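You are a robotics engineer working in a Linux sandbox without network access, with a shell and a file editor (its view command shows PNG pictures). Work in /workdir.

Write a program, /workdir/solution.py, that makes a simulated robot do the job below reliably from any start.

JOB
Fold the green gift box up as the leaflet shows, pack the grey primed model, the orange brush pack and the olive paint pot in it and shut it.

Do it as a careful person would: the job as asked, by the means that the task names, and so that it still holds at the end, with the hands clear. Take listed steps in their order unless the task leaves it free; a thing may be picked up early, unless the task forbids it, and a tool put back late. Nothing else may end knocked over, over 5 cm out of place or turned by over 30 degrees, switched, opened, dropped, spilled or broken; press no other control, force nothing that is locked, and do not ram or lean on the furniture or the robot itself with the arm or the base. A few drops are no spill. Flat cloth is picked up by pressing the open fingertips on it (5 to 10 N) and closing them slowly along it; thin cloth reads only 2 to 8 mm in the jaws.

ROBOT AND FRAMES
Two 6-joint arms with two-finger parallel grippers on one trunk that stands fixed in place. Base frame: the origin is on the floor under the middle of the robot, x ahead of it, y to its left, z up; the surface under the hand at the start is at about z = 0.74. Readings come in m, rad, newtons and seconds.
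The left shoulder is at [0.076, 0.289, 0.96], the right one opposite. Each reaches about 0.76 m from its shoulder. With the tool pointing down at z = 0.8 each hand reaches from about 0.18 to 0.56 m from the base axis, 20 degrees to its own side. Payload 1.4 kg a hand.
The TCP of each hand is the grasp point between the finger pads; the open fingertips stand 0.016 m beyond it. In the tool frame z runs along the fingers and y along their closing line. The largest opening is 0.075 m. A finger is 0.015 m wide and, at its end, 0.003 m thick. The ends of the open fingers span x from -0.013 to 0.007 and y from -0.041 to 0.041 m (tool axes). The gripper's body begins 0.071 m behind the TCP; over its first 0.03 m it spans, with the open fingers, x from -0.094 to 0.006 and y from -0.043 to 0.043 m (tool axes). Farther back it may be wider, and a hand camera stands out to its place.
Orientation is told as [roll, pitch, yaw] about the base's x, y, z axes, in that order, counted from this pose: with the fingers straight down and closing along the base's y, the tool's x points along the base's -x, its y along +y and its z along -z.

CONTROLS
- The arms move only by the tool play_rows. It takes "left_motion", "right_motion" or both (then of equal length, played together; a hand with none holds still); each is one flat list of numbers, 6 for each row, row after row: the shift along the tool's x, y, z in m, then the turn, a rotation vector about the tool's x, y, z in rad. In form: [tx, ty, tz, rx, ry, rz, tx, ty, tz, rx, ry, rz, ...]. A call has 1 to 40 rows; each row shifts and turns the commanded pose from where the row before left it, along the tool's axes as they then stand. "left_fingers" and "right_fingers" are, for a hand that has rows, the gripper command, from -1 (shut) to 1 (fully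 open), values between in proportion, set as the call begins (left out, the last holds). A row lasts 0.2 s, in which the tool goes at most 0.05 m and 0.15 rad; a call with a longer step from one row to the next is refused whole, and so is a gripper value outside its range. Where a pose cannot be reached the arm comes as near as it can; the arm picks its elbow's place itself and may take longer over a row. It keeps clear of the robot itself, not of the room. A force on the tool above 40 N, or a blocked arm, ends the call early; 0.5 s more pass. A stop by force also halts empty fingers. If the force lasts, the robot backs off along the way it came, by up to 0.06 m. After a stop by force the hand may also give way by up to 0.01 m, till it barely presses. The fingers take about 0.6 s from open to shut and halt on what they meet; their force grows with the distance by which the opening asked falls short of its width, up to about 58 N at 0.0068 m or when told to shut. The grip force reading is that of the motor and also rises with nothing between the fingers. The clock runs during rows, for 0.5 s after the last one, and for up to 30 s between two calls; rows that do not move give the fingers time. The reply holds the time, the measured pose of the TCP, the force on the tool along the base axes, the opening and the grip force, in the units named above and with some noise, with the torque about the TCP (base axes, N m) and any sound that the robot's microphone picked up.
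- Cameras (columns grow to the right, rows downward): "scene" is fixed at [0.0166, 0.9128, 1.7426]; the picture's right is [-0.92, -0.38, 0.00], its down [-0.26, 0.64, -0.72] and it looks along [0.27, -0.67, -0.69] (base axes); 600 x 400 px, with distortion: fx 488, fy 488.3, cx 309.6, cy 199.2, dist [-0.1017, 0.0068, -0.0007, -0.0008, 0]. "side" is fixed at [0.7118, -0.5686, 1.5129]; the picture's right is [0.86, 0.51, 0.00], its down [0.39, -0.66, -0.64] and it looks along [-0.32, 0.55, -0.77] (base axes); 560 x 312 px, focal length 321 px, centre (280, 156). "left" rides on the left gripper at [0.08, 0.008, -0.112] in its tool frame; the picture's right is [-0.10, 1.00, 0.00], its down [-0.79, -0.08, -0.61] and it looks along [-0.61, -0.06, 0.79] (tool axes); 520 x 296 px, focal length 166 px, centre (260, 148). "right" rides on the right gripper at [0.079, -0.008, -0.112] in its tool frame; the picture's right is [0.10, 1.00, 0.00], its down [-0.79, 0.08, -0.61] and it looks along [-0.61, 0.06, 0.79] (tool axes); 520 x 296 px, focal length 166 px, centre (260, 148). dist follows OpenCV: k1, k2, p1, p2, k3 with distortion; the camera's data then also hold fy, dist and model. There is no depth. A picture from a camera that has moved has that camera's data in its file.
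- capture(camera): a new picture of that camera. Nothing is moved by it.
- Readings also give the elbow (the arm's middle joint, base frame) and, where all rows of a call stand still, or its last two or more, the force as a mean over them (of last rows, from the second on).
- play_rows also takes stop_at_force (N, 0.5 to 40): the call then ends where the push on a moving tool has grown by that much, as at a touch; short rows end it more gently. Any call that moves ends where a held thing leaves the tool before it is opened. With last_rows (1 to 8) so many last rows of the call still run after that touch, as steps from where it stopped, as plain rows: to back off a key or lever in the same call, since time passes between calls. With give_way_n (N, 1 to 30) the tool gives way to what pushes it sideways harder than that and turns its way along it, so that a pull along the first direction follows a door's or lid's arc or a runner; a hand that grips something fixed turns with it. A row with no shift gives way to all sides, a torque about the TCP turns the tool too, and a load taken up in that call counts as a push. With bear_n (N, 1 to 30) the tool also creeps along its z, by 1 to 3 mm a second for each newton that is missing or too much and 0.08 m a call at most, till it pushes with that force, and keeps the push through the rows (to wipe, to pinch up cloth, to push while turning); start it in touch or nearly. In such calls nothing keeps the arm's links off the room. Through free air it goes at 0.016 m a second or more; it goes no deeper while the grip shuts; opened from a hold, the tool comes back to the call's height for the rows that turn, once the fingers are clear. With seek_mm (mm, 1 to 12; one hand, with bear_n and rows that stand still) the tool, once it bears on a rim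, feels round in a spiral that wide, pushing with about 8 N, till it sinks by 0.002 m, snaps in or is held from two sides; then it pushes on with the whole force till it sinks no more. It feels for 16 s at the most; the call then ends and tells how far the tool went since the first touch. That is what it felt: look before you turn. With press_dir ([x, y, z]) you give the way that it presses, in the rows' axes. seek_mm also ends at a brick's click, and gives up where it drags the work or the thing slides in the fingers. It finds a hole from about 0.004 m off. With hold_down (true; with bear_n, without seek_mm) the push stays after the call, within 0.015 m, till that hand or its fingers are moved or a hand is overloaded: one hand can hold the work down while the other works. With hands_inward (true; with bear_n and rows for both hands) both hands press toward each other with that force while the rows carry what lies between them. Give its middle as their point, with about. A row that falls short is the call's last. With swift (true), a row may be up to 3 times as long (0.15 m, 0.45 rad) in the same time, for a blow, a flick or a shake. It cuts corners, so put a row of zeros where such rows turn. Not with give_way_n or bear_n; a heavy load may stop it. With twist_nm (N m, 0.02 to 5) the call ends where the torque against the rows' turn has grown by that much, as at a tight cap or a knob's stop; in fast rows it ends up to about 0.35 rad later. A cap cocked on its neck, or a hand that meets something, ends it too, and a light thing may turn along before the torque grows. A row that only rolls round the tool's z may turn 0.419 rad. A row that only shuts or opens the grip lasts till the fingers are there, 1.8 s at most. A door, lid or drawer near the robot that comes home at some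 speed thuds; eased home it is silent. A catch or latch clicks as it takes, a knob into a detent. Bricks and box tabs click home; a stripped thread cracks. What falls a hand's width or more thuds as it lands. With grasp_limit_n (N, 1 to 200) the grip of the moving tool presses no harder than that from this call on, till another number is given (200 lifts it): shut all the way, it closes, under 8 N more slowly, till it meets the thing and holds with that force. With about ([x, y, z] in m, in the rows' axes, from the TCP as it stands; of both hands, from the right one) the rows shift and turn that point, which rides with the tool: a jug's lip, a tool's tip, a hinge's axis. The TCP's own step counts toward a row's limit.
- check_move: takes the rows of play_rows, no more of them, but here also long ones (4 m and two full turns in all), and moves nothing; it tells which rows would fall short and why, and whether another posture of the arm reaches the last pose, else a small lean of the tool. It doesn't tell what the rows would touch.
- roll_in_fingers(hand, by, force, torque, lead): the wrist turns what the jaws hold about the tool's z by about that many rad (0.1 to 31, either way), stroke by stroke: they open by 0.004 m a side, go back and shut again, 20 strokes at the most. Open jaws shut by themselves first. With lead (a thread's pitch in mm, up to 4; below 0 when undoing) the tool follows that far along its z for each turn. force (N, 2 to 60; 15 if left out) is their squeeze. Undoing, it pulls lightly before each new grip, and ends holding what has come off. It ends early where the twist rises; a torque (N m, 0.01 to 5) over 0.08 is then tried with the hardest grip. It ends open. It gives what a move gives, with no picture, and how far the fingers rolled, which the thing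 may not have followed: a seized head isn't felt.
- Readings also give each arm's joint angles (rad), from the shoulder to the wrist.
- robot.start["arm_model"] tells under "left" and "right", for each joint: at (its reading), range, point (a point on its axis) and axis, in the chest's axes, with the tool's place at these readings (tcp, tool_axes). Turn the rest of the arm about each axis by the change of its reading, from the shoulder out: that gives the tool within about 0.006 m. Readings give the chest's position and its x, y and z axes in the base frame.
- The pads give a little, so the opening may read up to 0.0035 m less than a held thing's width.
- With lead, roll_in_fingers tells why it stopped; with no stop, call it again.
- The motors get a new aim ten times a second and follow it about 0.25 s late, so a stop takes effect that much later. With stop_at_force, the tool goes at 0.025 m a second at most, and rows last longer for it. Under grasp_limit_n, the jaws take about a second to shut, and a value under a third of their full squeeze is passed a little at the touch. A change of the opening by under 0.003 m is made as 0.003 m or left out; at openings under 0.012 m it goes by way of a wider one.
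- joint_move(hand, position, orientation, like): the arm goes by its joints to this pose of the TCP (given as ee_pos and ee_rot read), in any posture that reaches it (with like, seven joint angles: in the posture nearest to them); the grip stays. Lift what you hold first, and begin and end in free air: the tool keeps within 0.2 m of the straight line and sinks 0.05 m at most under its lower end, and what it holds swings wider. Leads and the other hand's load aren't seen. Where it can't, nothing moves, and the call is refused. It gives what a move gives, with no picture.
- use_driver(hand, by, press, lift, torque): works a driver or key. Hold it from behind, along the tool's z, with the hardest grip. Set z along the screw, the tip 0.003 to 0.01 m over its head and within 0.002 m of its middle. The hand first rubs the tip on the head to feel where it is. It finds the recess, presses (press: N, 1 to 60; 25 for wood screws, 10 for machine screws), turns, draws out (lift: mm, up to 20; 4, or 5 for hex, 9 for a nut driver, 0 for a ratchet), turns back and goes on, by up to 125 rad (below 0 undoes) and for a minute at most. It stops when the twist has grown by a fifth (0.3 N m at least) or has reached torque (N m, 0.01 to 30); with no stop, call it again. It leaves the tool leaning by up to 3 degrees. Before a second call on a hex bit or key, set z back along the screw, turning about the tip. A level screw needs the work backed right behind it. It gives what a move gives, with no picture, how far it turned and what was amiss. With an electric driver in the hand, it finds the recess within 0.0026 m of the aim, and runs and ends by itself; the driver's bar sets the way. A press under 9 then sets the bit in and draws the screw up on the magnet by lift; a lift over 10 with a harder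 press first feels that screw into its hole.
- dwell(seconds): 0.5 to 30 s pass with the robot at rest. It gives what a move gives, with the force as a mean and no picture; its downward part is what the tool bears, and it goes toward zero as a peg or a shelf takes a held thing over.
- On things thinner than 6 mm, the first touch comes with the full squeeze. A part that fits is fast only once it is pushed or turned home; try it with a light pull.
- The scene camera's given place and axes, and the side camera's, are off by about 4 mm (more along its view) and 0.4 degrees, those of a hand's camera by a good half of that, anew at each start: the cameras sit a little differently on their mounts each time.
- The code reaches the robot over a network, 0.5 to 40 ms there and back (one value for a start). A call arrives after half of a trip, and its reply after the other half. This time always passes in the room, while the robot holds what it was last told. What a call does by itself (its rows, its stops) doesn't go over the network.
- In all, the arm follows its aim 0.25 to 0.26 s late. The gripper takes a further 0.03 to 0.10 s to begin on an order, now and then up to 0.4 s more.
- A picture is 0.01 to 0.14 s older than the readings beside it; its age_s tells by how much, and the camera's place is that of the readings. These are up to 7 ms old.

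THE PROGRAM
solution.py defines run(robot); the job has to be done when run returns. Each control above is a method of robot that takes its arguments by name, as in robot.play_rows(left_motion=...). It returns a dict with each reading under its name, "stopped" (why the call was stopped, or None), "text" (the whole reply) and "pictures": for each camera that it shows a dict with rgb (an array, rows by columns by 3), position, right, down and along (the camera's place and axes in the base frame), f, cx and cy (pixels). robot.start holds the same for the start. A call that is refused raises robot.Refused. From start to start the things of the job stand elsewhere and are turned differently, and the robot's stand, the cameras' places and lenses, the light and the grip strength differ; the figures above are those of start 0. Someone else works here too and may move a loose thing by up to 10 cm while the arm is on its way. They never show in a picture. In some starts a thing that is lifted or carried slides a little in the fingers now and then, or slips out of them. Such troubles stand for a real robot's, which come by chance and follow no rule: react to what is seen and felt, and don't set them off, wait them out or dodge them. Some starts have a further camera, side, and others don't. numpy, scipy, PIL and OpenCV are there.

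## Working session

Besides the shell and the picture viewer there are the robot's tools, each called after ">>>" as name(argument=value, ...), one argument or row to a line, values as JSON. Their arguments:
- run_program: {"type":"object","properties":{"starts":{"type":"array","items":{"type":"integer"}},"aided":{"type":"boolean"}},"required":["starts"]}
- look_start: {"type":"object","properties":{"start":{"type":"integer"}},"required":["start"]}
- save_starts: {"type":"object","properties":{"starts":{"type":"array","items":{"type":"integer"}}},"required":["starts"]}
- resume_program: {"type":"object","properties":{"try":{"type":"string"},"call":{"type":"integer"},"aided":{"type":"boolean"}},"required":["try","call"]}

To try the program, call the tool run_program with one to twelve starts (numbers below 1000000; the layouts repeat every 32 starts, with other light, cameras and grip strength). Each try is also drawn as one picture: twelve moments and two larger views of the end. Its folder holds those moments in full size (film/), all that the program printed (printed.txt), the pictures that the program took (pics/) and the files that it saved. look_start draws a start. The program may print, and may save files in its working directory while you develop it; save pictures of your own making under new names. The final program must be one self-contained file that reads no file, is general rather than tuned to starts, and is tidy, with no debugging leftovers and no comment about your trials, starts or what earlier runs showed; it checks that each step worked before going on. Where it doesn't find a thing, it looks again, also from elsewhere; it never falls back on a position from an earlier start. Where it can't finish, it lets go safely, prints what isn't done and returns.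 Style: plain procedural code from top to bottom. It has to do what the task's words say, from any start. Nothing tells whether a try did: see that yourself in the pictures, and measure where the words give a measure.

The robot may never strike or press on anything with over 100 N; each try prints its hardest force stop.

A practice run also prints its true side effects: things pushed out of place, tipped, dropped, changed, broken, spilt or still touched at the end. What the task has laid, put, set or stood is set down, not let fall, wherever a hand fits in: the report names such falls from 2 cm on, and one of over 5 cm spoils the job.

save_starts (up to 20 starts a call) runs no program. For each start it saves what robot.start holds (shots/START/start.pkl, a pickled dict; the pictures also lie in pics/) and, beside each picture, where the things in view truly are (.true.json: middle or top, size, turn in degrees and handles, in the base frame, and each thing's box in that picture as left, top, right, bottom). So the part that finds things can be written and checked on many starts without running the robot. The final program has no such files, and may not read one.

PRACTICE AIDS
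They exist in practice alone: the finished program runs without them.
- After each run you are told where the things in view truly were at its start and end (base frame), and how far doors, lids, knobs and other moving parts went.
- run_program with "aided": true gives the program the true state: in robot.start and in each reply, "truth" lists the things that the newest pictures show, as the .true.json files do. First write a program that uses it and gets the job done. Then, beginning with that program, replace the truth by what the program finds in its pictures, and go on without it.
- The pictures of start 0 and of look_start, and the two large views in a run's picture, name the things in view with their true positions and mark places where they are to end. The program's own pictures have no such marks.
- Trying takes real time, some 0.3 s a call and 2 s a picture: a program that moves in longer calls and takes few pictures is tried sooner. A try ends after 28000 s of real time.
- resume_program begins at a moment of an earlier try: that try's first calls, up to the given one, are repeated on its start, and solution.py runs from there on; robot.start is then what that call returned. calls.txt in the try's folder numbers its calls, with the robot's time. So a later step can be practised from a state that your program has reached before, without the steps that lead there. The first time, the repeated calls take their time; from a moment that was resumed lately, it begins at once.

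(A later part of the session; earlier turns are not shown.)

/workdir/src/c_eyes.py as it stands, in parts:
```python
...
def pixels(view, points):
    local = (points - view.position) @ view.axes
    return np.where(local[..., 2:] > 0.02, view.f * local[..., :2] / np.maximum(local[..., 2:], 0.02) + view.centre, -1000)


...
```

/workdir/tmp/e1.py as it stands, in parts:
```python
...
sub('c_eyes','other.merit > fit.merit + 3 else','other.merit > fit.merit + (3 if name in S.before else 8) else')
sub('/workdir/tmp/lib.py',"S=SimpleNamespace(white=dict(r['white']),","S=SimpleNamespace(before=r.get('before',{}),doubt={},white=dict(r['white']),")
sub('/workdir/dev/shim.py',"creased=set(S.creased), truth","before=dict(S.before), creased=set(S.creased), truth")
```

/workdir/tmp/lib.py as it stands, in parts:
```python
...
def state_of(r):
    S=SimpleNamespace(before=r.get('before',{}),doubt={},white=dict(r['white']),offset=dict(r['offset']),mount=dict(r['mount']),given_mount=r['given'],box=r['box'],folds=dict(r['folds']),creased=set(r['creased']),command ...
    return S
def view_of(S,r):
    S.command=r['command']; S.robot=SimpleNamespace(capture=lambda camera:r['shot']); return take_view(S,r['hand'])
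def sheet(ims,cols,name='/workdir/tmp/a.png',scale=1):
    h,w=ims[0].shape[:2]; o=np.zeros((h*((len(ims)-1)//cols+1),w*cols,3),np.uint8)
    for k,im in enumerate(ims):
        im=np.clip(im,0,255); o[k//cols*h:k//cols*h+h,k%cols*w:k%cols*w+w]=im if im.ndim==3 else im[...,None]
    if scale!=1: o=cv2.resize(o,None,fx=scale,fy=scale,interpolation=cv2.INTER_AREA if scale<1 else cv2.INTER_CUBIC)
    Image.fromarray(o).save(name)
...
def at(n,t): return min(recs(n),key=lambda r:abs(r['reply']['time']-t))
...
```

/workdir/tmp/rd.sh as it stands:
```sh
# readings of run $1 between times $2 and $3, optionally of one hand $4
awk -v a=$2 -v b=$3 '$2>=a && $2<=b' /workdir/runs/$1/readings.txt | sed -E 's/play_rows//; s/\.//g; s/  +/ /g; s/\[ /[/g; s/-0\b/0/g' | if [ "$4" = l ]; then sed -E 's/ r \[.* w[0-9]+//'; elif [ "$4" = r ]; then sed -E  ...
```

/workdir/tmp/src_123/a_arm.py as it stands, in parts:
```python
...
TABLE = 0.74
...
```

```bash
cd /workdir; export OMP_NUM_THREADS=1 OPENBLAS_NUM_THREADS=1; cat > tmp/p4.py <<'E'
exec(open('/workdir/tmp/lib.py').read())
ims=[]
for a in sys.argv[2:]:
    t,k=(a.split(':')+['2.5'])[:2]; k=float(k); r=at(sys.argv[1],float(t)); S=state_of(r); v=view_of(S,r); uv=pixels(v,np.r_[S.box[:2],TABLE+0.03])
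    im=cv2.warpAffine(np.clip(v.rgb*1.2,0,255).astype(np.uint8),np.array([[k,0,200-k*uv[0]],[0,k,150-k*uv[1]]]),(400,300),flags=cv2.INTER_CUBIC)
    cv2.putText(im,f"{r['reply']['time']:.0f} {r['hand']}",(3,14),0,0.5,(255,255,0)); ims.append(im)
sheet(ims,3)
E
python3 tmp/p4.py 123_start64 1322:1.3 1334:1.3 1346:2.5 1351:2.5 1510:2.5 1514:2.5; sh tmp/rd.sh 123_start64 1186 1206 r; sh tmp/rd.sh 123_start64 1310 1336 r;  sed -n '/^ITEMS/,/^def find_item/p' src/g_survey.py | head -70
```

```text
547 11866 [378 -296 831] F[-2 -1 -1] w722 
548 11874 [379 -296 832] F[-1 0 0] w722 
550 11892 [378 -298 768] F[0 0 1] w722 
551 11899 [379 -298 767] F[-1 0 1] w722 
552 11934 [377 -298 765] F[-1 1 1] w499 
553 11945 [376 -297 789] F[3 0 -2] w499 
554 11987 [427 -161 843] F[-2 -1 0] w217 
555 11994 joint_move [427 -159 843] F[1 -1 0] w96 
556 12001 joint_move [427 -159 843] F[0 1 0] w00 
557 12029 [376 -296 788] F[1 0 0] w00 
558 12036 [376 -296 788] F[2 -1 -1] w00 
559 12044 [377 -297 789] F[-3 0 1] w00 
560 12051 [378 -297 790] F[-1 -1 0] w00 
618 13103 [426 -210 833] F[0 0 0] w725 
620 13114 [415 -211 828] F[2 1 0] w725 
621 13121 [416 -211 830] F[0 0 -1] w725 
623 13139 [420 -208 766] F[-2 -1 1] w725 
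624 13146 [420 -209 767] F[-1 1 0] w725 
625 13194 [420 -207 766] F[0 -1 0] w307 
626 13205 [418 -210 786] F[2 1 -3] w307 
627 13254 [375 49 832] F[-7 -7 -1] w307 
628 13261 [375 49 832] F[0 0 0] w307 
629 13268 [375 48 831] F[1 0 -1] w307 
630 13276 [376 47 831] F[-4 -4 -1] w307 
632 13302 [376 49 770] F[-1 -1 0] w307 
633 13317 [376 49 770] F[0 -1 1] w406 
634 13336 [375 47 831] F[-2 -3 -1] w406 
635 13343 [375 48 830] F[0 -1 1] w406 
637 13358 [375 48 830] F[0 0 0] w406 
ITEMS = {'model': make_item((0.1, 0.05, 0.033), (0.003, 0.019), lambda r, g, b: -np.log(g) - 2 * (np.abs(r - g) + np.abs(g - b)) / g,
                            lambda r, g, b: (np.abs(r - g) + np.abs(g - b) < 0.1 * g + 4) & (g > 55) & (g < 185)),
         'brush pack': make_item((0.1, 0.03, 0.02), (0, 0.02), lambda r, g, b: np.clip(1.5 * (r - g) / r - 0.1, 0, 0.3), lambda r, g, b: r > 1.04 * b),
         'paint pot': make_item((0.032, 0.032, 0.033), (0.033, 0.033),
                                lambda r, g, b: np.log(g) + 2.5 * np.clip((r - b) / g, 0, 0.1) - 2 * np.maximum(np.abs(r - g) / g - 0.05, 0),
                                lambda r, g, b: (np.abs(r - g) < 0.08 * g) & (g > 110) & (g - b < 0.16 * g), 0.0245)}
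BARREL = 0.034


def outline_contrast(views, images, item, poses, reach, surplus=0.0):
    """For each pose, how much the item's colour falls off across the outline that the item would have there; surplus weighs what is more than enough."""
    points, outward, total, weight = np.float32(carried(item.rim, poses)), np.float32(item.outward @ inverse(lying(poses)[0])), 0, len(item.rim) / 3
    for view, image in zip(views, images):
        facing = ((view.position - points) * outward).sum(-1) / length(view.position - points)
        p = points + UP * np.where(facing > 0, *item.rims)[..., None]
        (inner, a), (outer, b) = [np.moveaxis(sample(image, pixels(view, p + d * outward)), -1, 0) for d in (-reach, reach)]
        fall = np.clip(inner - outer, -0.1, 0.2) + surplus * np.clip(inner - outer - 0.2, 0, 1)
        total, weight = total + (fall * (a * b > 0.99)).sum(-1), weight + (a * b > 0.99).sum(-1)
        if item.band and reach < 0.0052:
            (above, a), (line, _), (below, b) = [np.moveaxis(sample(image, pixels(view, points + (item.band + d) * UP)), -1, 0) for d in (0.007, 0, -0.006)]
            shown = 2 * (a * b > 0.99) * (facing > 0.3)
            total, weight = total + (np.clip(np.minimum(above, below) - line, -0.1, 0.2) * shown).sum(-1), weight + shown.sum(-1)
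    return total / weight / 0.2


def odd_share(views, item, pose):
    """How much of what is seen of an item's top at this pose has the wrong colour."""
    points = carried(np.r_[0.3 * item.rim, 0.7 * item.rim] + item.rims[1] * UP, pose)
    odd = np.concatenate([~item.top(*sample(view.rgb, uv).T)[sample(view.clear, uv) > 0.99] for view in views for uv in [pixels(view, points)]])
    return odd.sum() / max(len(odd), 1)


def find_item(S, views, name, middle, spans):
```

View /workdir/tmp/a.png

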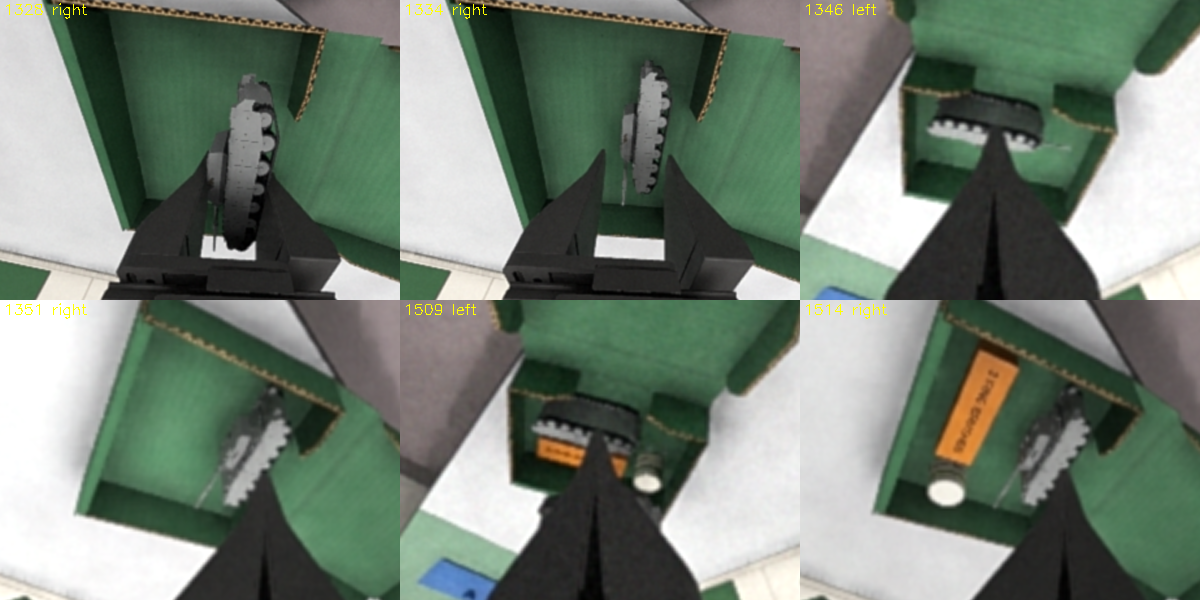

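```bash
cd /workdir; export OMP_NUM_THREADS=1 OPENBLAS_NUM_THREADS=1; python3 tmp/p4.py 123_start83 1706:1.2 1778:2 1782:2 1893:2 1898:2 1995:2; sh tmp/rd.sh 123_start83 1803 1862; sh tmp/rd.sh 123_start83 1640 1672 r; grep '>>' runs/123_start83/log.txt | cut -c1-150 | sed -n 3,6p
```

```text
875 18085 l [366 194 962] F[1 0 0] w00 r [480 -66 846] F[0 0 0] w504 
876 18098 l [366 194 962] F[2 0 0] w00 r [477 -59 823] F[0 0 1] w504 
877 18106 l [366 194 962] F[2 0 0] w00 r [477 -59 823] F[-1 1 0] w504 
878 18141 l [366 194 962] F[0 1 0] w00 r [474 -61 809] F[3 0 19] w501 
879 18182 l [362 303 813] F[-1 0 1] w00 r [474 -61 809] F[2 0 19] w501 
880 18265 l [451 44 869] F[-1 1 5] w00 r [474 -60 809] F[2 -1 19] w501 
881 18281 l [443 72 839] F[0 1 4] w725 r [474 -61 809] F[2 0 19] w501 
882 18322 l [443 72 839] F[0 0 4] w725 r [490 -101 905] F[-4 0 -2] w504 
883 18332 l [444 66 830] F[-1 1 2] w722 r [490 -101 905] F[-1 0 0] w504 
884 18363 l [444 67 829] F[-1 1 3] w725 r [474 -26 919] F[-8 -6 -2] w504 
885 18384 l [445 68 828] F[-1 1 2] w722 r [472 -24 907] F[-1 0 6] w504 
886 18395 l [445 68 827] F[1 2 4] w722 r [472 -25 906] F[-2 -1 7] w506 
887 18413 l [445 68 827] F[1 2 2] w722 r [470 -17 884] F[-2 1 10] w501 
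888 18424 l [443 69 825] F[-1 1 2] w722 r [471 -18 883] F[-5 1 11] w506 
889 18438 l [442 69 825] F[-2 2 4] w722 r [470 -9 875] F[-3 1 11] w504 
890 18447 l [443 69 825] F[1 3 3] w722 r [470 -10 875] F[-4 0 10] w506 
891 18461 l [442 69 825] F[-1 2 4] w722 r [468 -2 868] F[-4 0 9] w504 
892 18470 l [443 69 825] F[0 2 4] w722 r [468 -2 868] F[-2 1 9] w504 
893 18482 l [443 68 824] F[-2 4 5] w725 r [468 2 864] F[-1 1 8] w501 
894 18491 l [443 68 825] F[-3 5 6] w725 r [468 3 863] F[-2 1 9] w504 
895 18505 l [446 61 823] F[-3 4 8] w725 r [470 -1 850] F[0 2 8] w504 
896 18514 l [447 60 823] F[-1 3 8] w725 r [471 -2 850] F[0 2 9] w504 
897 18528 l [447 60 823] F[-1 4 9] w725 r [471 -3 843] F[-3 1 9] w504 
898 18537 l [447 60 823] F[-1 4 8] w725 r [471 -3 843] F[-2 2 9] w504 
899 18553 l [448 59 823] F[-4 6 15] w727 r [471 -4 843] F[1 3 11] w504 
900 18562 l [449 57 822] F[-4 7 15] w727 r [472 -5 843] F[1 3 11] w504 
901 18578 l [449 56 821] F[-3 7 19] w729 r [473 -8 843] F[1 4 7] w506 
902 18587 l [450 55 822] F[-2 6 18] w729 r [474 -10 843] F[2 4 7] w508 
903 18601 l [441 72 775] F[1 0 1] w722 r [478 -29 854] F[0 0 1] w499 
904 18609 joint_move l [440 73 774] F[-1 0 0] w722 r [478 -29 853] F[0 1 1] w499 
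905 18616 joint_move l [440 73 774] F[0 1 -1] w722 r [477 -27 856] F[6 2 1] w497 
769 16417 [586 -315 778] F[-3 0 0] w718 
770 16424 [591 -315 777] F[-3 0 0] w718 
771 16459 [589 -315 776] F[0 0 0] w495 
772 16471 [582 -314 794] F[3 0 -2] w495 
773 16529 [474 102 838] F[2 3 -2] w495 
774 16537 joint_move [473 101 835] F[4 5 -1] w495 
775 16620 [585 -314 800] F[1 0 -1] w495 
776 16628 [585 -314 799] F[1 0 0] w495 
777 16635 [586 -314 798] F[-6 0 0] w495 
778 16643 [588 -315 799] F[-2 0 0] w495 
779 16662 [591 -315 778] F[0 0 -1] w495 
780 16677 [591 -315 778] F[-1 0 0] w596 
781 16691 [591 -315 799] F[0 1 0] w596 
782 16702 [586 -313 834] F[2 0 -2] w596 
784 16720 [587 -314 834] F[0 1 -1] w596 
  >> play_rows 1652.9 right hand out of reach, approached as far as the arm can: row 25 (row 25: the arm would meet the other arm; short by 0.006 m an
  >> play_rows 1860.1 stopped in row 4 (left hand): the force on the tool passed its limit at 40 N (the readings are from after the stop); the command
  >> play_rows 1958.9 stopped in row 1 (right hand): the held thing left the tool; the commanded pose is now the measured one
  >> play_rows 2089.7 stopped in row 5 (right hand): the held thing left the tool; the commanded pose is now the measured one
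```

```bash
cd /workdir; ls; wc -l src/*.py dev/*.py; cat src/k_fold.py
```

```text
dev
mk.sh
pics
runs
shots
solution.py
src
start0
tmp
   230 src/a_arm.py
    80 src/b_card.py
   228 src/c_eyes.py
   149 src/d_plan.py
   197 src/e_move.py
   177 src/f_jobs.py
   138 src/g_survey.py
   110 src/h_look.py
   183 src/i_items.py
   146 src/j_box.py
   275 src/k_fold.py
   104 src/l_main.py
   254 dev/arm.py
    60 dev/base.py
   185 dev/cal.py
    46 dev/dbg.py
    21 dev/dry.py
    17 dev/e1.py
    21 dev/e10.py
    30 dev/e11.py
    26 dev/e12.py
    14 dev/e13.py
    10 dev/e14.py
    31 dev/e15.py
    17 dev/e16.py
    24 dev/e17.py
    25 dev/e18.py
    17 dev/e19.py
    23 dev/e2.py
     8 dev/e20.py
    12 dev/e21.py
    22 dev/e22.py
    19 dev/e23.py
    13 dev/e24.py
    31 dev/e25.py
    12 dev/e26.py
    21 dev/e27.py
    16 dev/e28.py
    12 dev/e29.py
     2 dev/e3.py
     3 dev/e30.py
    15 dev/e31.py
    13 dev/e32.py
    19 dev/e33.py
    15 dev/e34.py
     5 dev/e35.py
    15 dev/e36.py
    18 dev/e37.py
     7 dev/e38.py
    17 dev/e4.py
    24 dev/e5.py
    23 dev/e6.py
    12 dev/e7.py
    13 dev/e8.py
    26 dev/e9.py
     2 dev/kin.py
   130 dev/lid.py
    53 dev/model.py
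    15 dev/mont.py
   180 dev/ops.py
   119 dev/push.py
     1 dev/r1.py
    14 dev/r2.py
     6 dev/r3.py
     5 dev/r4.py
    95 dev/shim.py
   106 dev/steps.py
    13 dev/t.py
    51 dev/vis.py
  4021 total
# ---------------------------------------------------------------- folding

def pin(S, way):
    arrive(S, way)
    glance(S, way.hand)
    follow(S, way, [1], 0.03, fix=1)
    follow(S, way, [2, 3], (0.004, 0.02))


def unpin(S, way):
    follow(S, way, [2, 1, 0], (0.03, 0.01, 0.03))


def grip_card(S, way, k, speed=0.02, still=3, squeeze=200):
    follow(S, way, [k], speed, jaws=0, still=still, grasp_limit_n=squeeze)
    if width(S, way.hand) < 0.0008:
        raise Miss('the fingers missed the card')


def release(S, way, jaws):
    play(S, {way.hand: [S.command[way.hand]]}, still=2, jaws=jaws)


def expect(S, name, angle):
    S.creased.add(name)
    S.before.setdefault(name, S.folds[name])
    S.folds[name] = angle


def fold_over(S, way, name, first):
    """Turns a gripped side up and well past upright, brings it back and lets it go."""
    expect(S, name, 67)
    follow(S, way, range(first, first + 5), 0.012, still=10)
    follow(S, way, range(first + 5, first + 8))
    release(S, way, 0.04)
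    follow(S, way, [first + 8])


def grip_side(S, way):
    follow(S, way, [1], fix=1)
    follow(S, way, [2], 0.008)
    grip_card(S, way, 2)


def raise_far_side(S):
    """The near side is pinned and the blank tipped up on that crease by its far edge, which then stays up high enough to be gripped."""
    if S.folds['far side'] > 12:
        way, = prepare(S, 0, far_side_job)
        arrive(S, way)
        grip_side(S, way)
        return fold_over(S, way, 'far side', 3)
    work, aid = prepare(S, 0, sweep_job)
    pin(S, aid)
    arrive(S, work)
    expect(S, 'far side', 10)
    expect(S, 'near side', 13)
    follow(S, work, [1, 2], (0.03, 0.004))
    follow(S, work, range(3, 12), 0.012, still=8)
    follow(S, work, range(12, 16), 0.015)
    for way in options(S, far_side_job(S, [work.hand]).work, S.box)[:1]:
        follow(S, way, [0], jaws=way.opening)
        grip_side(S, way)
        unpin(S, aid)
        route(S, aid.hand, home(aid.hand))
        return fold_over(S, way, 'far side', 3)
    unpin(S, aid)


def raise_near_side(S):
    work, aid = prepare(S, 0, near_side_job)
    pin(S, aid)
    arrive(S, work)
    follow(S, work, [1], 0.03, fix=1)
    follow(S, work, [2], 0.004, still=1)
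    work.poses[0][2:5, 2] = felt(S, work.hand, work.poses[2][2])[0][2]
    follow(S, work, [2, 3], 0.008, still=1)
    grip_card(S, work, 4)
    fold_over(S, work, 'near side', 5)
    unpin(S, aid)


def press_side(S, name):
    """Presses a side far inward for a while, so that it springs back no further than upright."""
    work, aid = prepare(S, 0, press_job, name)
    pin(S, aid)
    arrive(S, work)
    follow(S, work, [1, 2], 0.015)
    steer(S, [(work, [3])], 0.015)
    rest, command = joints_of(S, work, [4, 5])
    play(S, {work.hand: [within_lag(work.hand, *pair) for pair in zip(rest, command + work.extra)]}, 0.015)
    wait(S, 28)
    expect(S, name, 90)
    for ear in EARS:
        if PANELS[ear].parent == name:
            expect(S, ear, -20)
    follow(S, work, range(6, 10), 0.025)
    unpin(S, aid)


def fold_ear(S, name, top):
    work, aid = prepare(S, 1, ear_job, name, top)
    pin(S, aid)
    arrive(S, work, 0.075 if S.folds[name] < 30 else 0.04)
    glance(S, work.hand)
    follow(S, work, [1])
    grip_card(S, work, 2, 0.006, 2)
    expect(S, name, 0.6 * top)
    follow(S, work, range(3, 7), 0.015, still=2)
    wait(S, 20)
    follow(S, work, [7, 8])
    release(S, work, 0.024)
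    follow(S, work, [9], 0.03)
    unpin(S, aid)


def raise_front(S):
    """One hand lifts the box by its near side, so that the other gets a finger under the inner wall and can draw the front wall up."""
    work, aid = prepare(S, 1, front_job)
    arrive(S, aid, 0.035)
    glance(S, aid.hand)
    follow(S, aid, [1])
    grip_card(S, aid, 1)
    follow(S, aid, [2])
    arrive(S, work)
    follow(S, work, [1], fix=1)
    follow(S, work, [2], 0.01)
    grip_card(S, work, 3)
    for name, angle in (('front wall', 56), ('wall top', 5), ('inner wall', 5)):
        expect(S, name, angle)
    together(S, [(aid, [3, 4]), (work, [4, 5])], still=1)
    together(S, [(aid, [5, 5]), (work, [6, 7])], still=4)
    wait(S, 25)
    follow(S, work, [8, 9])
    release(S, work, 0.04)
    follow(S, work, [10])
    follow(S, aid, [6], still=2)
    release(S, aid, 0.04)
    follow(S, aid, [7])


def straighten(S, name):
    way, = prepare(S, 1, upright_job, name, 94)
    arrive(S, way)
    follow(S, way, [1])
    grip_card(S, way, 2, still=5)
    release(S, way, 0.03)
    follow(S, way, [0])


def clicked(S):
    return S.sounds.count('click') > 1


def roll_in(S):
    """Pushes the front wall upright, rolls the inner wall over the ears and squeezes the two together.

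    Where the tabs catch on the floor on their way, the squeezed walls are rocked till they lie together. Before the walls are
    let go, the pads slide down them under a light squeeze, which sets the tabs into the mouths of their slots."""
    work, aid = prepare(S, 1, roll_job)
    pin(S, aid)
    arrive(S, work)
    follow(S, work, [1, 2])
    follow(S, work, range(3, 9), 0.01)
    wait(S, 10)
    if not front_stands(S):
        S.sounds = ''
    for name in FRONT:
        expect(S, name, 90)
    follow(S, work, [9], 0.008, still=2)
    follow(S, work, [10], 0.012, still=1)
    follow(S, work, [11], 0.006, jaws=0, grasp_limit_n=24, still=12)
    for squeeze in (24, 30, 40, 50):
        if width(S, work.hand) > 0.0102:
            follow(S, work, [12, 13], 0.01, jaws=0, grasp_limit_n=squeeze, still=4)
    follow(S, work, [11], still=3, jaws=0.013)
    follow(S, work, [14], 0.008, still=1)
    follow(S, work, [14], still=7, jaws=0, grasp_limit_n=13)
    follow(S, work, [15], 0.008, still=2)
    follow(S, work, [16], 0.015, still=2)
    across = turn(2, S.box[2])[:, 1]
    S.box = S.box + across * ((felt(S, work.hand)[0] - work.poses[0][16]) @ across)
    release(S, work, 0.02)
    follow(S, work, [17])
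    unpin(S, aid)


def lock(S):
    """Presses the tabs home from the top of the wall; the inner wall is rolled in first if it is up, or if pressing alone has been in vain."""
    if not front_stands(S) or S.pressed:
        S.pressed = False
        roll_in(S)
    way, = prepare(S, 1, tabs_job)
    arrive(S, way)
    follow(S, way, [1], fix=1)
    follow(S, way, [2, 3], 0.008, still=2)
    follow(S, way, [4, 0])
    S.pressed = True


def hold_wall(S, way):
    """The grip is light, since a hard one works the tabs up out of their slots."""
    arrive(S, way)
    glance(S, way.hand)
    follow(S, way, [1], fix=1)
    grip_card(S, way, 1, still=7, squeeze=24)


def leave_wall(S, way):
    follow(S, way, [1])
    release(S, way, 0.035)
    follow(S, way, [0])


def raise_back(S):
    """One hand tips the tray on its front crease, so that the other can take the flap and draw lid and back wall up."""
    work, aid = prepare(S, 1, back_job)
    hold_wall(S, aid)
    follow(S, aid, [2, 3], 0.015, still=2)
    S.folds['pitch'] = 25
    try:
        arrive(S, work, 0.075)
    finally:
        del S.folds['pitch']
    follow(S, work, [1], 0.015)
    grip_card(S, work, 1)
    for name, angle in (('back wall', 42), ('lid', 0), ('flap', 0)):
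        expect(S, name, angle)
    together(S, [(aid, [4, 5]), (work, [2, 3])])
    follow(S, work, range(4, 8), still=2)
    wait(S, 25)
    follow(S, work, [8, 9])
    release(S, work, 0.05)
    follow(S, work, [10])
    leave_wall(S, aid)


def twist(S, name, top, seconds):
    """Grips a wing or the flap and turns it about its crease to top, while the other hand holds the box down."""
    first = 35 if name == 'flap' and S.folds[name] < 25 else min(S.folds[name] + 45, 100)
    work, aid = prepare(S, 2, twist_job, name, first, top, (0, -30, 30) if name == 'flap' else (0, 20, -22))
    hold_wall(S, aid)
    follow(S, aid, [2])
    arrive(S, work, 0.075)
    follow(S, work, [1], still=1)
    grip_card(S, work, 2, 0.004)
    expect(S, name, (0.59 if seconds else 0.5) * top)
    follow(S, work, [3, 4], still=2)
    if seconds:
        wait(S, seconds)
    follow(S, work, [5, 6])
    release(S, work, 0.03)
    follow(S, work, [7])
    leave_wall(S, aid)


def shut(S):
    """One hand brings the lid over and backs its wall; the other first holds the box and then tucks the flap in behind the inner wall."""
    work, aid = prepare(S, 2, shut_job)
    arrive(S, aid)
    follow(S, aid, [1], still=2, fix=1)
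    follow(S, aid, [2, 3], (0.004, 0.02), still=2)
    arrive(S, work, 0.0)
    for name in ('back wall', 'lid'):
        expect(S, name, 54)
    follow(S, work, range(1, 8), 0.012, still=1)
    follow(S, work, [8], 0.012, jaws=0.072, still=1)
    follow(S, aid, range(4, 8), 0.015)
    follow(S, work, [9, 10], 0.006)
    follow(S, aid, [8])
    steer(S, [(work, [10, 11, 12, 13, 14, 15, 15, 16, 17, 18]), (aid, [9, 10, 11, 12, 13, 14, 15, 15, 16, 17])])
    follow(S, aid, [18], 0.015)
    route(S, aid.hand, home(aid.hand), 0.0)
    follow(S, work, [19], 0.012, still=2)
    wait(S, 25)
    follow(S, work, [20, 21], 0.012)
```

View /workdir/tmp/a.png

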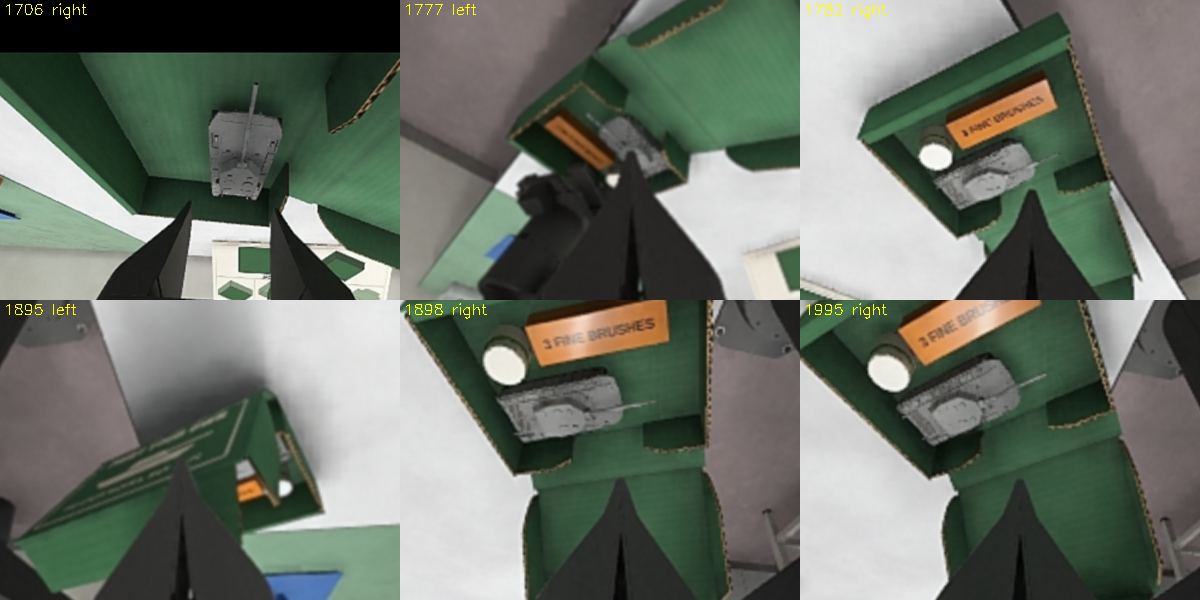

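```bash
cd /workdir; cat src/f_jobs.py | sed -n 120,177p; cat src/l_main.py; cat dev/shim.py; cat dev/r4.py; cat dev/r2.py dev/r3.py
```

```text
    return keep_off_card(S, crease_ways(S, 'front wall', steps, shifts, range(-30, 31, 15), 0.045), [1], FRONT, 0.045)


def back_job(S):
    def tray(pitch, push, back=0):
        return step(-3.3, 23, push=(0, -push), back=back, folds={'pitch': pitch})
    def flap(pitch, wall, lid, back=0, push=0):
        return step(19, 0, -90, (3 * push, 1.5 * push), back=back, folds={'pitch': pitch, 'back wall': wall, 'lid': lid})
    aid = wall_grip(S, [tray(0, 0, 60), tray(0, 0), tray(12, 3), tray(25, 3), tray(12, 4), tray(0, 8)])
    steps = [flap(25, 0, 0, 60), flap(25, 0, 0), flap(12, 13, 0)] + [flap(0, wall, 0, push=1) for wall in (25, 45, 70, 91)]
    steps += [flap(0, 93, 0), flap(0, 70, 0), flap(0, 54, 0), flap(0, 54, 0, 50)]
    work = crease_ways(S, 'flap', steps, (0, -30, 30), range(-30, 31, 15), 0.06, own=True)
    return job([work], [aid], (slice(None), [5]))


def twist_job(S, name, first, top, shifts):
    now, wall, rest = S.folds[name], S.folds['back wall'], 0.595 * top + 2
    middle, last, work = (first + now) / 2 if now > 30 else first, max(rest, first - 10), []
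    for end in (15, 30, 45, 60, 75):
        steps = [polar(middle, 36, first - 90, back=30), polar(middle, 20, first - 90), polar(first, 20, folds={name: first})]
        steps += [polar(angle, 20, folds={name: angle, 'back wall': wall + (end - wall) * share})
                  for angle, share in (((first + top) / 2, 0.5), (top, 1), ((top + rest) / 2, 0.5))]
        steps += [polar(last, 20, folds={name: last}), polar(last, 42, back=28, folds={name: rest})]
        work.append(keep_off_card(S, crease_ways(S, name, steps, shifts, range(-75, 76, 15), 0.03), (2, 3, 4), [name]))
        work[-1].cost += abs(end - wall) / 200
    aid = wall_grip(S, [step(-3.3, 23, back=60), step(-3.3, 23), step(-3.3, 23, push=(0, -8))])
    return job(work, [aid], (slice(None), [2]))


def shut_job(S):
    def upon(out, up, *push):
        """The backs of both fingers over the front wall."""
        return step(out, up, -30, push or (0, 0), across=0)
    def pinch(lid, flap, *push, back=0):
        """The outer finger on the flap and the inner one on the lid."""
        reach = 142.8 + 28 * cos(flap) / sin(flap) + 1.4
        return step(reach * sin(lid) + 28 * cos(lid) - 153.2, 50.4 + reach * cos(lid) - 28 * sin(lid), 54 - lid, push or (0, 0), 25, back)
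    def lid(wall, angle, tilt, push, out=122, off=0, finger=0, brace=0):
        wall, angle = max(wall, S.folds['back wall']), max(angle, S.folds['lid'])
        a = wall + angle
        return step(out, -3 - off, -tilt - a, (-brace * cos(a), push + brace * sin(a)), finger, folds={'back wall': wall, 'lid': angle})
    def span(angle, tilt, push, brace=0):
        """One finger on the lid and the other behind the back wall."""
        return lid(90, angle, tilt, push, (73 * cos(tilt) - 0.8 + 3 * cos(angle)) / sin(angle), 0, -37, brace)
    ajar = np.clip(S.folds['lid'] + 14, 62, 69)
    steps = [upon(-4, 90), upon(-12, 66), upon(-12, 55, 0, -3), upon(-12, 55, -2, -17), upon(-12, 55, 0, -3), upon(-10, 60), upon(32, 75), upon(32, 155),
             pinch(54, 50, back=28), pinch(54, 50), pinch(ajar, 56, 0.5, -1.5), pinch(ajar, 75, -1.5, -1.5), pinch(ajar, 93, -3, -2),
             pinch(ajar + 1, 110, -3.5, -2.3), pinch(71, 110, -3, -1.5), pinch(78, 108, -3, -1.5), pinch(78, 100, -2, -1, back=5),
             pinch(78, 84, back=12), pinch(78, 70, back=70)]
    aid = crease_ways(S, 'front wall', steps, [0], (0, -10, 10, -20, 20), 0.05)
    steps = [lid(0, 0, 58, 0, 175, 22), lid(0, 0, 58, 0, 125, 12), lid(50, 0, 58, 0.5), lid(70, 0, 55, 1), lid(90, 0, 52, 1.5), lid(90, 20, 48, 2),
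             lid(90, 38, 45, 2.3, 95), lid(90, 46, 42, 3, 62), lid(90, 46, 42, 3, 60, 0, -37), lid(90, 51, 42, 3, 62, 0, -37), span(54, 44, 3),
             span(54, 44, 0, 0.5), span(54, 44, 0, 1.5), span(54, 44, 0, 2.5), span(56, 43, 0, 3), span(68, 40, 0, 3), span(78, 38, 4, 3),
             span(82, 36, 9, 2), span(88, 30, 10, 1), span(90, 26, 14), span(90, 26, 0), lid(90, 90, 26, 0, 60, 60, -37)]
    work = crease_ways(S, 'lid', steps, [0], range(-30, 31, 15), 0.07, own=True)
    return job([work], [aid], (slice(0, 6), [3]))


# ---------------------------------------------------------------- the job

def until(S, what, done, action, tries=4, check=look):
    """Does an action, and looks at what came of it, till it has worked."""
    S.tried = []
    for S.tries in range(tries + 1):
        try:
            if S.tries and check:
                check(S)
            if done():
                return
            if S.tries < tries:
                action()
        except Miss:
            let_go(S)
    raise GiveUp(f'could not {what}')


def bend(S, name, angle, action, *details):
    """Repeats an action till a crease stands at this angle; the more tries it takes, the less will do."""
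    until(S, f'fold the {name}', lambda: S.folds[name] > angle - 2.5 * S.tries, lambda: action(S, *details), 5)


def get_ready(S):
    settle(S)
    until(S, 'survey the table', lambda: S.surveyed, lambda: survey(S), 2, None)


def clear_table(S):
    until(S, 'set the items aside', lambda: not any(in_the_way(S, name) for name in ITEMS),
          lambda: set_aside(S, [name for name in ITEMS if in_the_way(S, name)]), 12, None)


def place_blank(S):
    rounds = len(S.rounds)
    until(S, 'bring the blank within reach', lambda: len(S.rounds) > rounds, lambda: bring_blank(S), 3, None)


def fold_sides(S):
    bend(S, 'far side', 50, raise_far_side)
    bend(S, 'near side', 50, raise_near_side)
    for name in SIDES:
        bend(S, name, 86, press_side, name)


def fold_ears(S):
    for name, top, least in zip(EARS, (130, 130, 148, 148), (71, 71, 82, 82)):
        if name in FRONT:
            bend(S, PANELS[name].parent, 78, press_side, PANELS[name].parent)
        bend(S, name, least, fold_ear, name, top)


def fold_front(S):
    bend(S, 'front wall', 39, raise_front)
    for name in SIDES:
        bend(S, name, 85, straighten, name)


def lock_front(S):
    S.pressed = False
    until(S, 'lock the inner wall', lambda: S.pressed and front_stands(S) and (clicked(S) or S.tries > 3), lambda: lock(S), 6)
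    for name in SIDES + FRONT:
        S.folds[name] = 90
    S.creased -= {*SIDES, *FRONT[1:]}


def fold_back(S):
    bend(S, 'back wall', 32, raise_back)


def fold_lid(S):
    for name in ('far wing', 'near wing'):
        bend(S, name, 38, twist, name, 105, 0)
        bend(S, name, 86, twist, name, 152, 20)
    bend(S, 'flap', 48, twist, 'flap', 120, 0)


def pack_items(S):
    lock_front(S)
    for name in ITEMS:
        until(S, f'pack the {name}', lambda: is_packed(S, name), lambda: pack(S, name), 8)


def shut_box(S):
    def is_shut():
        back, lid, flap = [S.folds[name] for name in ('back wall', 'lid', 'flap')]
        return front_stands(S) and back > 78 and back + lid > 175 and flap > 55
    until(S, 'shut the lid', is_shut, lambda: shut(S) if S.folds['flap'] > 45 else twist(S, 'flap', 120, 0), 6)


STAGES = (get_ready, clear_table, place_blank, fold_sides, fold_ears, fold_front, lock_front, fold_back, fold_lid, pack_items, shut_box)


def run(robot):
    S = begin(robot)
    for k, stage in enumerate(STAGES):
        try:
            stage(S)
        except (GiveUp, robot.Refused) as reason:
            print(f'Stopped: {reason}. Not done:', ', '.join(left.__name__.replace('_', ' ') for left in STAGES[k:]))
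            break
    else:
        print('The box is folded, packed and shut.')
    let_go(S)


# ================= dev shim
import pickle, time, os, traceback
np.set_printoptions(precision=3, suppress=True, linewidth=200)
class Spy:
    def __init__(s, r): s.r = r; s.start = r.start; s.Refused = r.Refused; s.truth = {}; s.log = open('log.txt', 'a'); s.read = open('readings.txt', 'a'); s.note(r.start); s.n = 0
    def note(s, r):
        for t in r.get('truth', []):
            s.truth[t['name'].replace('green gift box', '').strip() or 'box'] = dict(t, time=r.get('time'))
    def __getattr__(s, n):
        def f(**k):
            r = getattr(s.r, n)(**k); s.note(r); s.n += 1; s.last = r
            if n != 'capture': print(s.n, f"{r['time']:.1f}", n, *[f"{h[0]} {np.array(r[h + '_ee_pos']) * 1e3 // 1} F{np.round(r[h + '_contact_force'])} w{r[h + '_gripper_width'] * 1e3:.1f}" for h in SIDE], r.get('heard', ''), file=s.read, flush=True)
            for l in r.get('text', '').split('\n'):
                if l.strip() and not l.startswith(('time', 'left_', 'right_', 'chest', 'left joints', 'right joints', 'truth', 'taken', 'stops so far')): print('  >>', n, r.get('time'), l[:200], file=s.log, flush=True)
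            return r
        return f
def dump(S, name):
    pickle.dump({**{k: v for k, v in S.__dict__.items() if k not in ('robot', 'reply')}, 'when': S.reply['time']}, open(name + '.pkl', 'wb'))
def load(robot, path):
    return SimpleNamespace(robot=robot, reply=robot.start, **{'before': {}, 'doubt': {}, **pickle.load(open(path, 'rb'))})
_take_view = take_view
def take_view(S, hand):
    view = _take_view(S, hand)
    os.makedirs('views', exist_ok=True)
    pickle.dump(dict(reply={k: v for k, v in S.reply.items() if k not in ('text', 'pictures', 'truth')}, shot=S.robot.last, hand=hand, command=dict(S.command), offset=dict(S.offset), mount=dict(S.mount), given=S.given_mount, box=S.box, folds=dict(S.folds),
                     before=dict(S.before), creased=set(S.creased), truth=dict(S.robot.truth), white=dict(S.white)), open(f'views/{len(os.listdir("views")):03d}.pkl', 'wb'))
    return view
SHORT={'near side':'NS','far side':'FS','near front ear':'NF','far front ear':'FF','near back ear':'NB','far back ear':'FB','front wall':'FW','wall top':'WT','inner wall':'IW','back wall':'BW','lid':'LID','near wing':'NW','far wing':'FWi','flap':'FL'}
def tname(n): return n.replace('near','left').replace('far','right').replace('wing','lid wing').replace('flap','lid flap')
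def say(S, *a):
    print(f"{S.reply['time']:.0f}s", *a, file=S.robot.log, flush=True)
def report(S):
    T = S.robot.truth; s = f"box {S.box[0]:.3f} {S.box[1]:.3f} {np.degrees(wrap(S.box[2])):.0f}"
    if 'box' in T:
        s += ' off ' + str(np.r_[(S.box[:2] - T['box']['centre'][:2]) * 1e3, np.degrees(wrap(S.box[2] - np.radians(T['box']['yaw'])))].round(1))
    for n, k in SHORT.items():
        t = T.get(tname(n), {}).get('now')
        if n in S.creased or abs((t or 0) - S.folds[n]) > 14 and t is not None: s += f" {k}={S.folds[n]:.0f}" + ('' if t is None or abs(t - S.folds[n]) < 2.5 else f"({t:.0f})")
    return s + ' wt%d' % round(T.get('wall top', {}).get('now', -1))
def traced(name, after=None):
    f = globals()[name]
    def g(S, *a, **k):
        if not after: say(S, name, *[x.round(3) if isinstance(x, np.ndarray) else x for x in a if isinstance(x, (str, int, np.ndarray))])
        try: r = f(S, *a, **k)
        except (Miss, GiveUp) as e:
            if not getattr(e, 'told', 0): say(S, '!!', type(e).__name__, e, [x.name + ':' + str(x.lineno) for x in traceback.extract_tb(e.__traceback__) if x.name != 'g'][:4]); e.told = 1
            raise
        if after: say(S, ' ', name, after(S, r, *a))
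        return r
    globals()[name] = g
for n in ('raise_far_side', 'raise_near_side', 'press_side', 'fold_ear', 'raise_front', 'straighten', 'roll_in', 'lock', 'raise_back', 'twist', 'shut', 'slide', 'carry_item', 'draw_near', 'seek_item', 'move_box', 'let_go'): traced(n)
traced('look', lambda S, r: report(S))
traced('take_bearings', lambda S, r, *a: f"{len(S.rounds[-1])} {report(S)} " + str({h[0]: np.degrees(S.offset[h]).round(1).tolist() for h in SIDE}))
traced('survey', lambda S, r: f"edge {S.edge:.3f} " + str({n: p.round(3).tolist() for n, p in S.items.items()}))
traced('prepare', lambda S, r, *a: ' '.join(f'{w.hand[0]}{w.index}:{w.score:.2f}' for w in r))
traced('best_place', lambda S, r, *a: f'{r[0]:.2f} {r[1]}')
traced('sight_item', lambda S, r, h, n, sp: f'{r*1e3:.0f} {S.items[n]}')
traced('glance', lambda S, r, h: f'{r.found.sum():.0f}/{r.due.sum():.0f} {((r.box - S.box) * [1e3, 1e3, 57]).round(1)}')

_until = until; _until.__defaults__ = (4, look)
def until(S, *a, **k):
    dump(S, f"s{S.robot.n:04d}"); return _until(S, *a, **k)
def start_no(): return os.getcwd().split('_start')[-1]
def find_state(robot):
    import glob
    for f in sorted(glob.glob(f'/workdir/runs/*_start{start_no()}/s*.pkl'))[::-1]:
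        if os.path.getsize(f) and abs(pickle.load(open(f, 'rb')).get('when', -9) - robot.start['time']) < 0.35: return f
SNAPS = []
def snap(S, label='', cams=('scene', 'side')):
    ims = []; keep = S.reply
    for c in cams:
        try: p = S.robot.capture(camera=c)['pictures'][c]
        except Exception: continue
        A = np.c_[p['right'], p['down'], p['along']]; l = (np.r_[S.box[:2], TABLE + 0.06] - p['position']) @ A; u, v = p['f'] * l[:2] / l[2] + [p['cx'], p['cy']]; r = p['f'] * 0.2 / l[2]
        ims.append(cv2.warpAffine(np.uint8(p['rgb']), np.array([[120 / r, 0, 120 - u * 120 / r], [0, 120 / r, 120 - v * 120 / r]]), (240, 240), flags=cv2.INTER_CUBIC))
    im = np.concatenate(ims); cv2.putText(im, str(label), (2, 14), 0, 0.5, (255, 255, 0)); SNAPS.append(im)
    rows = [np.concatenate((SNAPS[k:k + 6] + [0 * im] * 6)[:6], 1) for k in range(0, len(SNAPS), 6)]; cv2.imwrite('snaps.png', np.concatenate(rows)[..., ::-1])
    T = S.robot.truth; b = T.get('box'); M = turn(2, S.box[2]); out = []
    for h in SIDE:
        p, f = felt(S, h); out.append(f"{h[0]} {((p - lying(S.box)[1]) @ M * 1e3).round().astype(int)} f{(f @ M).round(1)}")
    say(S, label, f"box {b['centre'][0]:.3f} {b['centre'][1]:.3f} {b['centre'][2]:.3f} {b['yaw']:.0f}", *[f"{SHORT[n]}{T[tname(n)]['now']:.0f}" for n in WATCH if tname(n) in T], *out)
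WATCH = ['back wall', 'lid', 'flap', 'near wing', 'far wing', 'near back ear', 'far back ear']
def go(robot, first=0, last=99, state=None):
    robot = Spy(robot); S = load(robot, state or find_state(robot)) if first else begin(robot); t = time.time()
    try:
        for k, stage in list(enumerate(STAGES))[first:last + 1]:
            dump(S, f'stage{k}'); say(S, f'## {k} {stage.__name__} call {robot.n} real {time.time() - t:.0f}'); stage(S)
        dump(S, f'stage{k + 1}'); let_go(S); print('done', stage.__name__, robot.n, report(S))
    except (GiveUp, Miss) as e:
        print('gave up', stage.__name__, e, report(S)); dump(S, 'end')
    except Exception:
        print(traceback.format_exc()[-600:]); dump(S, 'end')
    return S
_report = report
def report(S):
    T = S.robot.truth
    return _report(S) + ' WT=%s' % round(T.get('wall top', {}).get('now', -1))
def run(robot): go(robot, 6, 7)
_play, _steer = play, steer
TR = [0]
def play(S, goals, *a, **k):
    _play(S, goals, *a, **k)
    if TR[0]:
        TR[0] += 1
        if TR[0] % 2: snap(S, TR[1][TR[0] // 2 - 1], ('side',))
def steer(S, parts):
    for (way, _), e in zip(parts, ERR): way.poses[0] = way.poses[0] + turn(2, S.box[2]) @ e / 1000
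    ERR[:] = 0
    TR[:] = 1, list(parts[1][1]); _steer(S, parts); TR[0] = 0
    if STOP: raise GiveUp('enough')
ERR = np.array([(0, 3, 4), (0, -4, -4)]); STOP = 0
def run(robot): go(robot, 10, 10, f'/workdir/runs/092_start{start_no()}/stage10.pkl')
_follow = follow; SPOIL = [start_no() in ('10', '14')]
def follow(S, way, steps, *a, **k):
    if SPOIL[0] and len(way.poses[0]) == 22 and list(steps) == [10] and S.folds['lid'] < 20:
        SPOIL[0] = False; raise Miss('spoilt on purpose')
    return _follow(S, way, steps, *a, **k)
def run(robot): go(robot)
```

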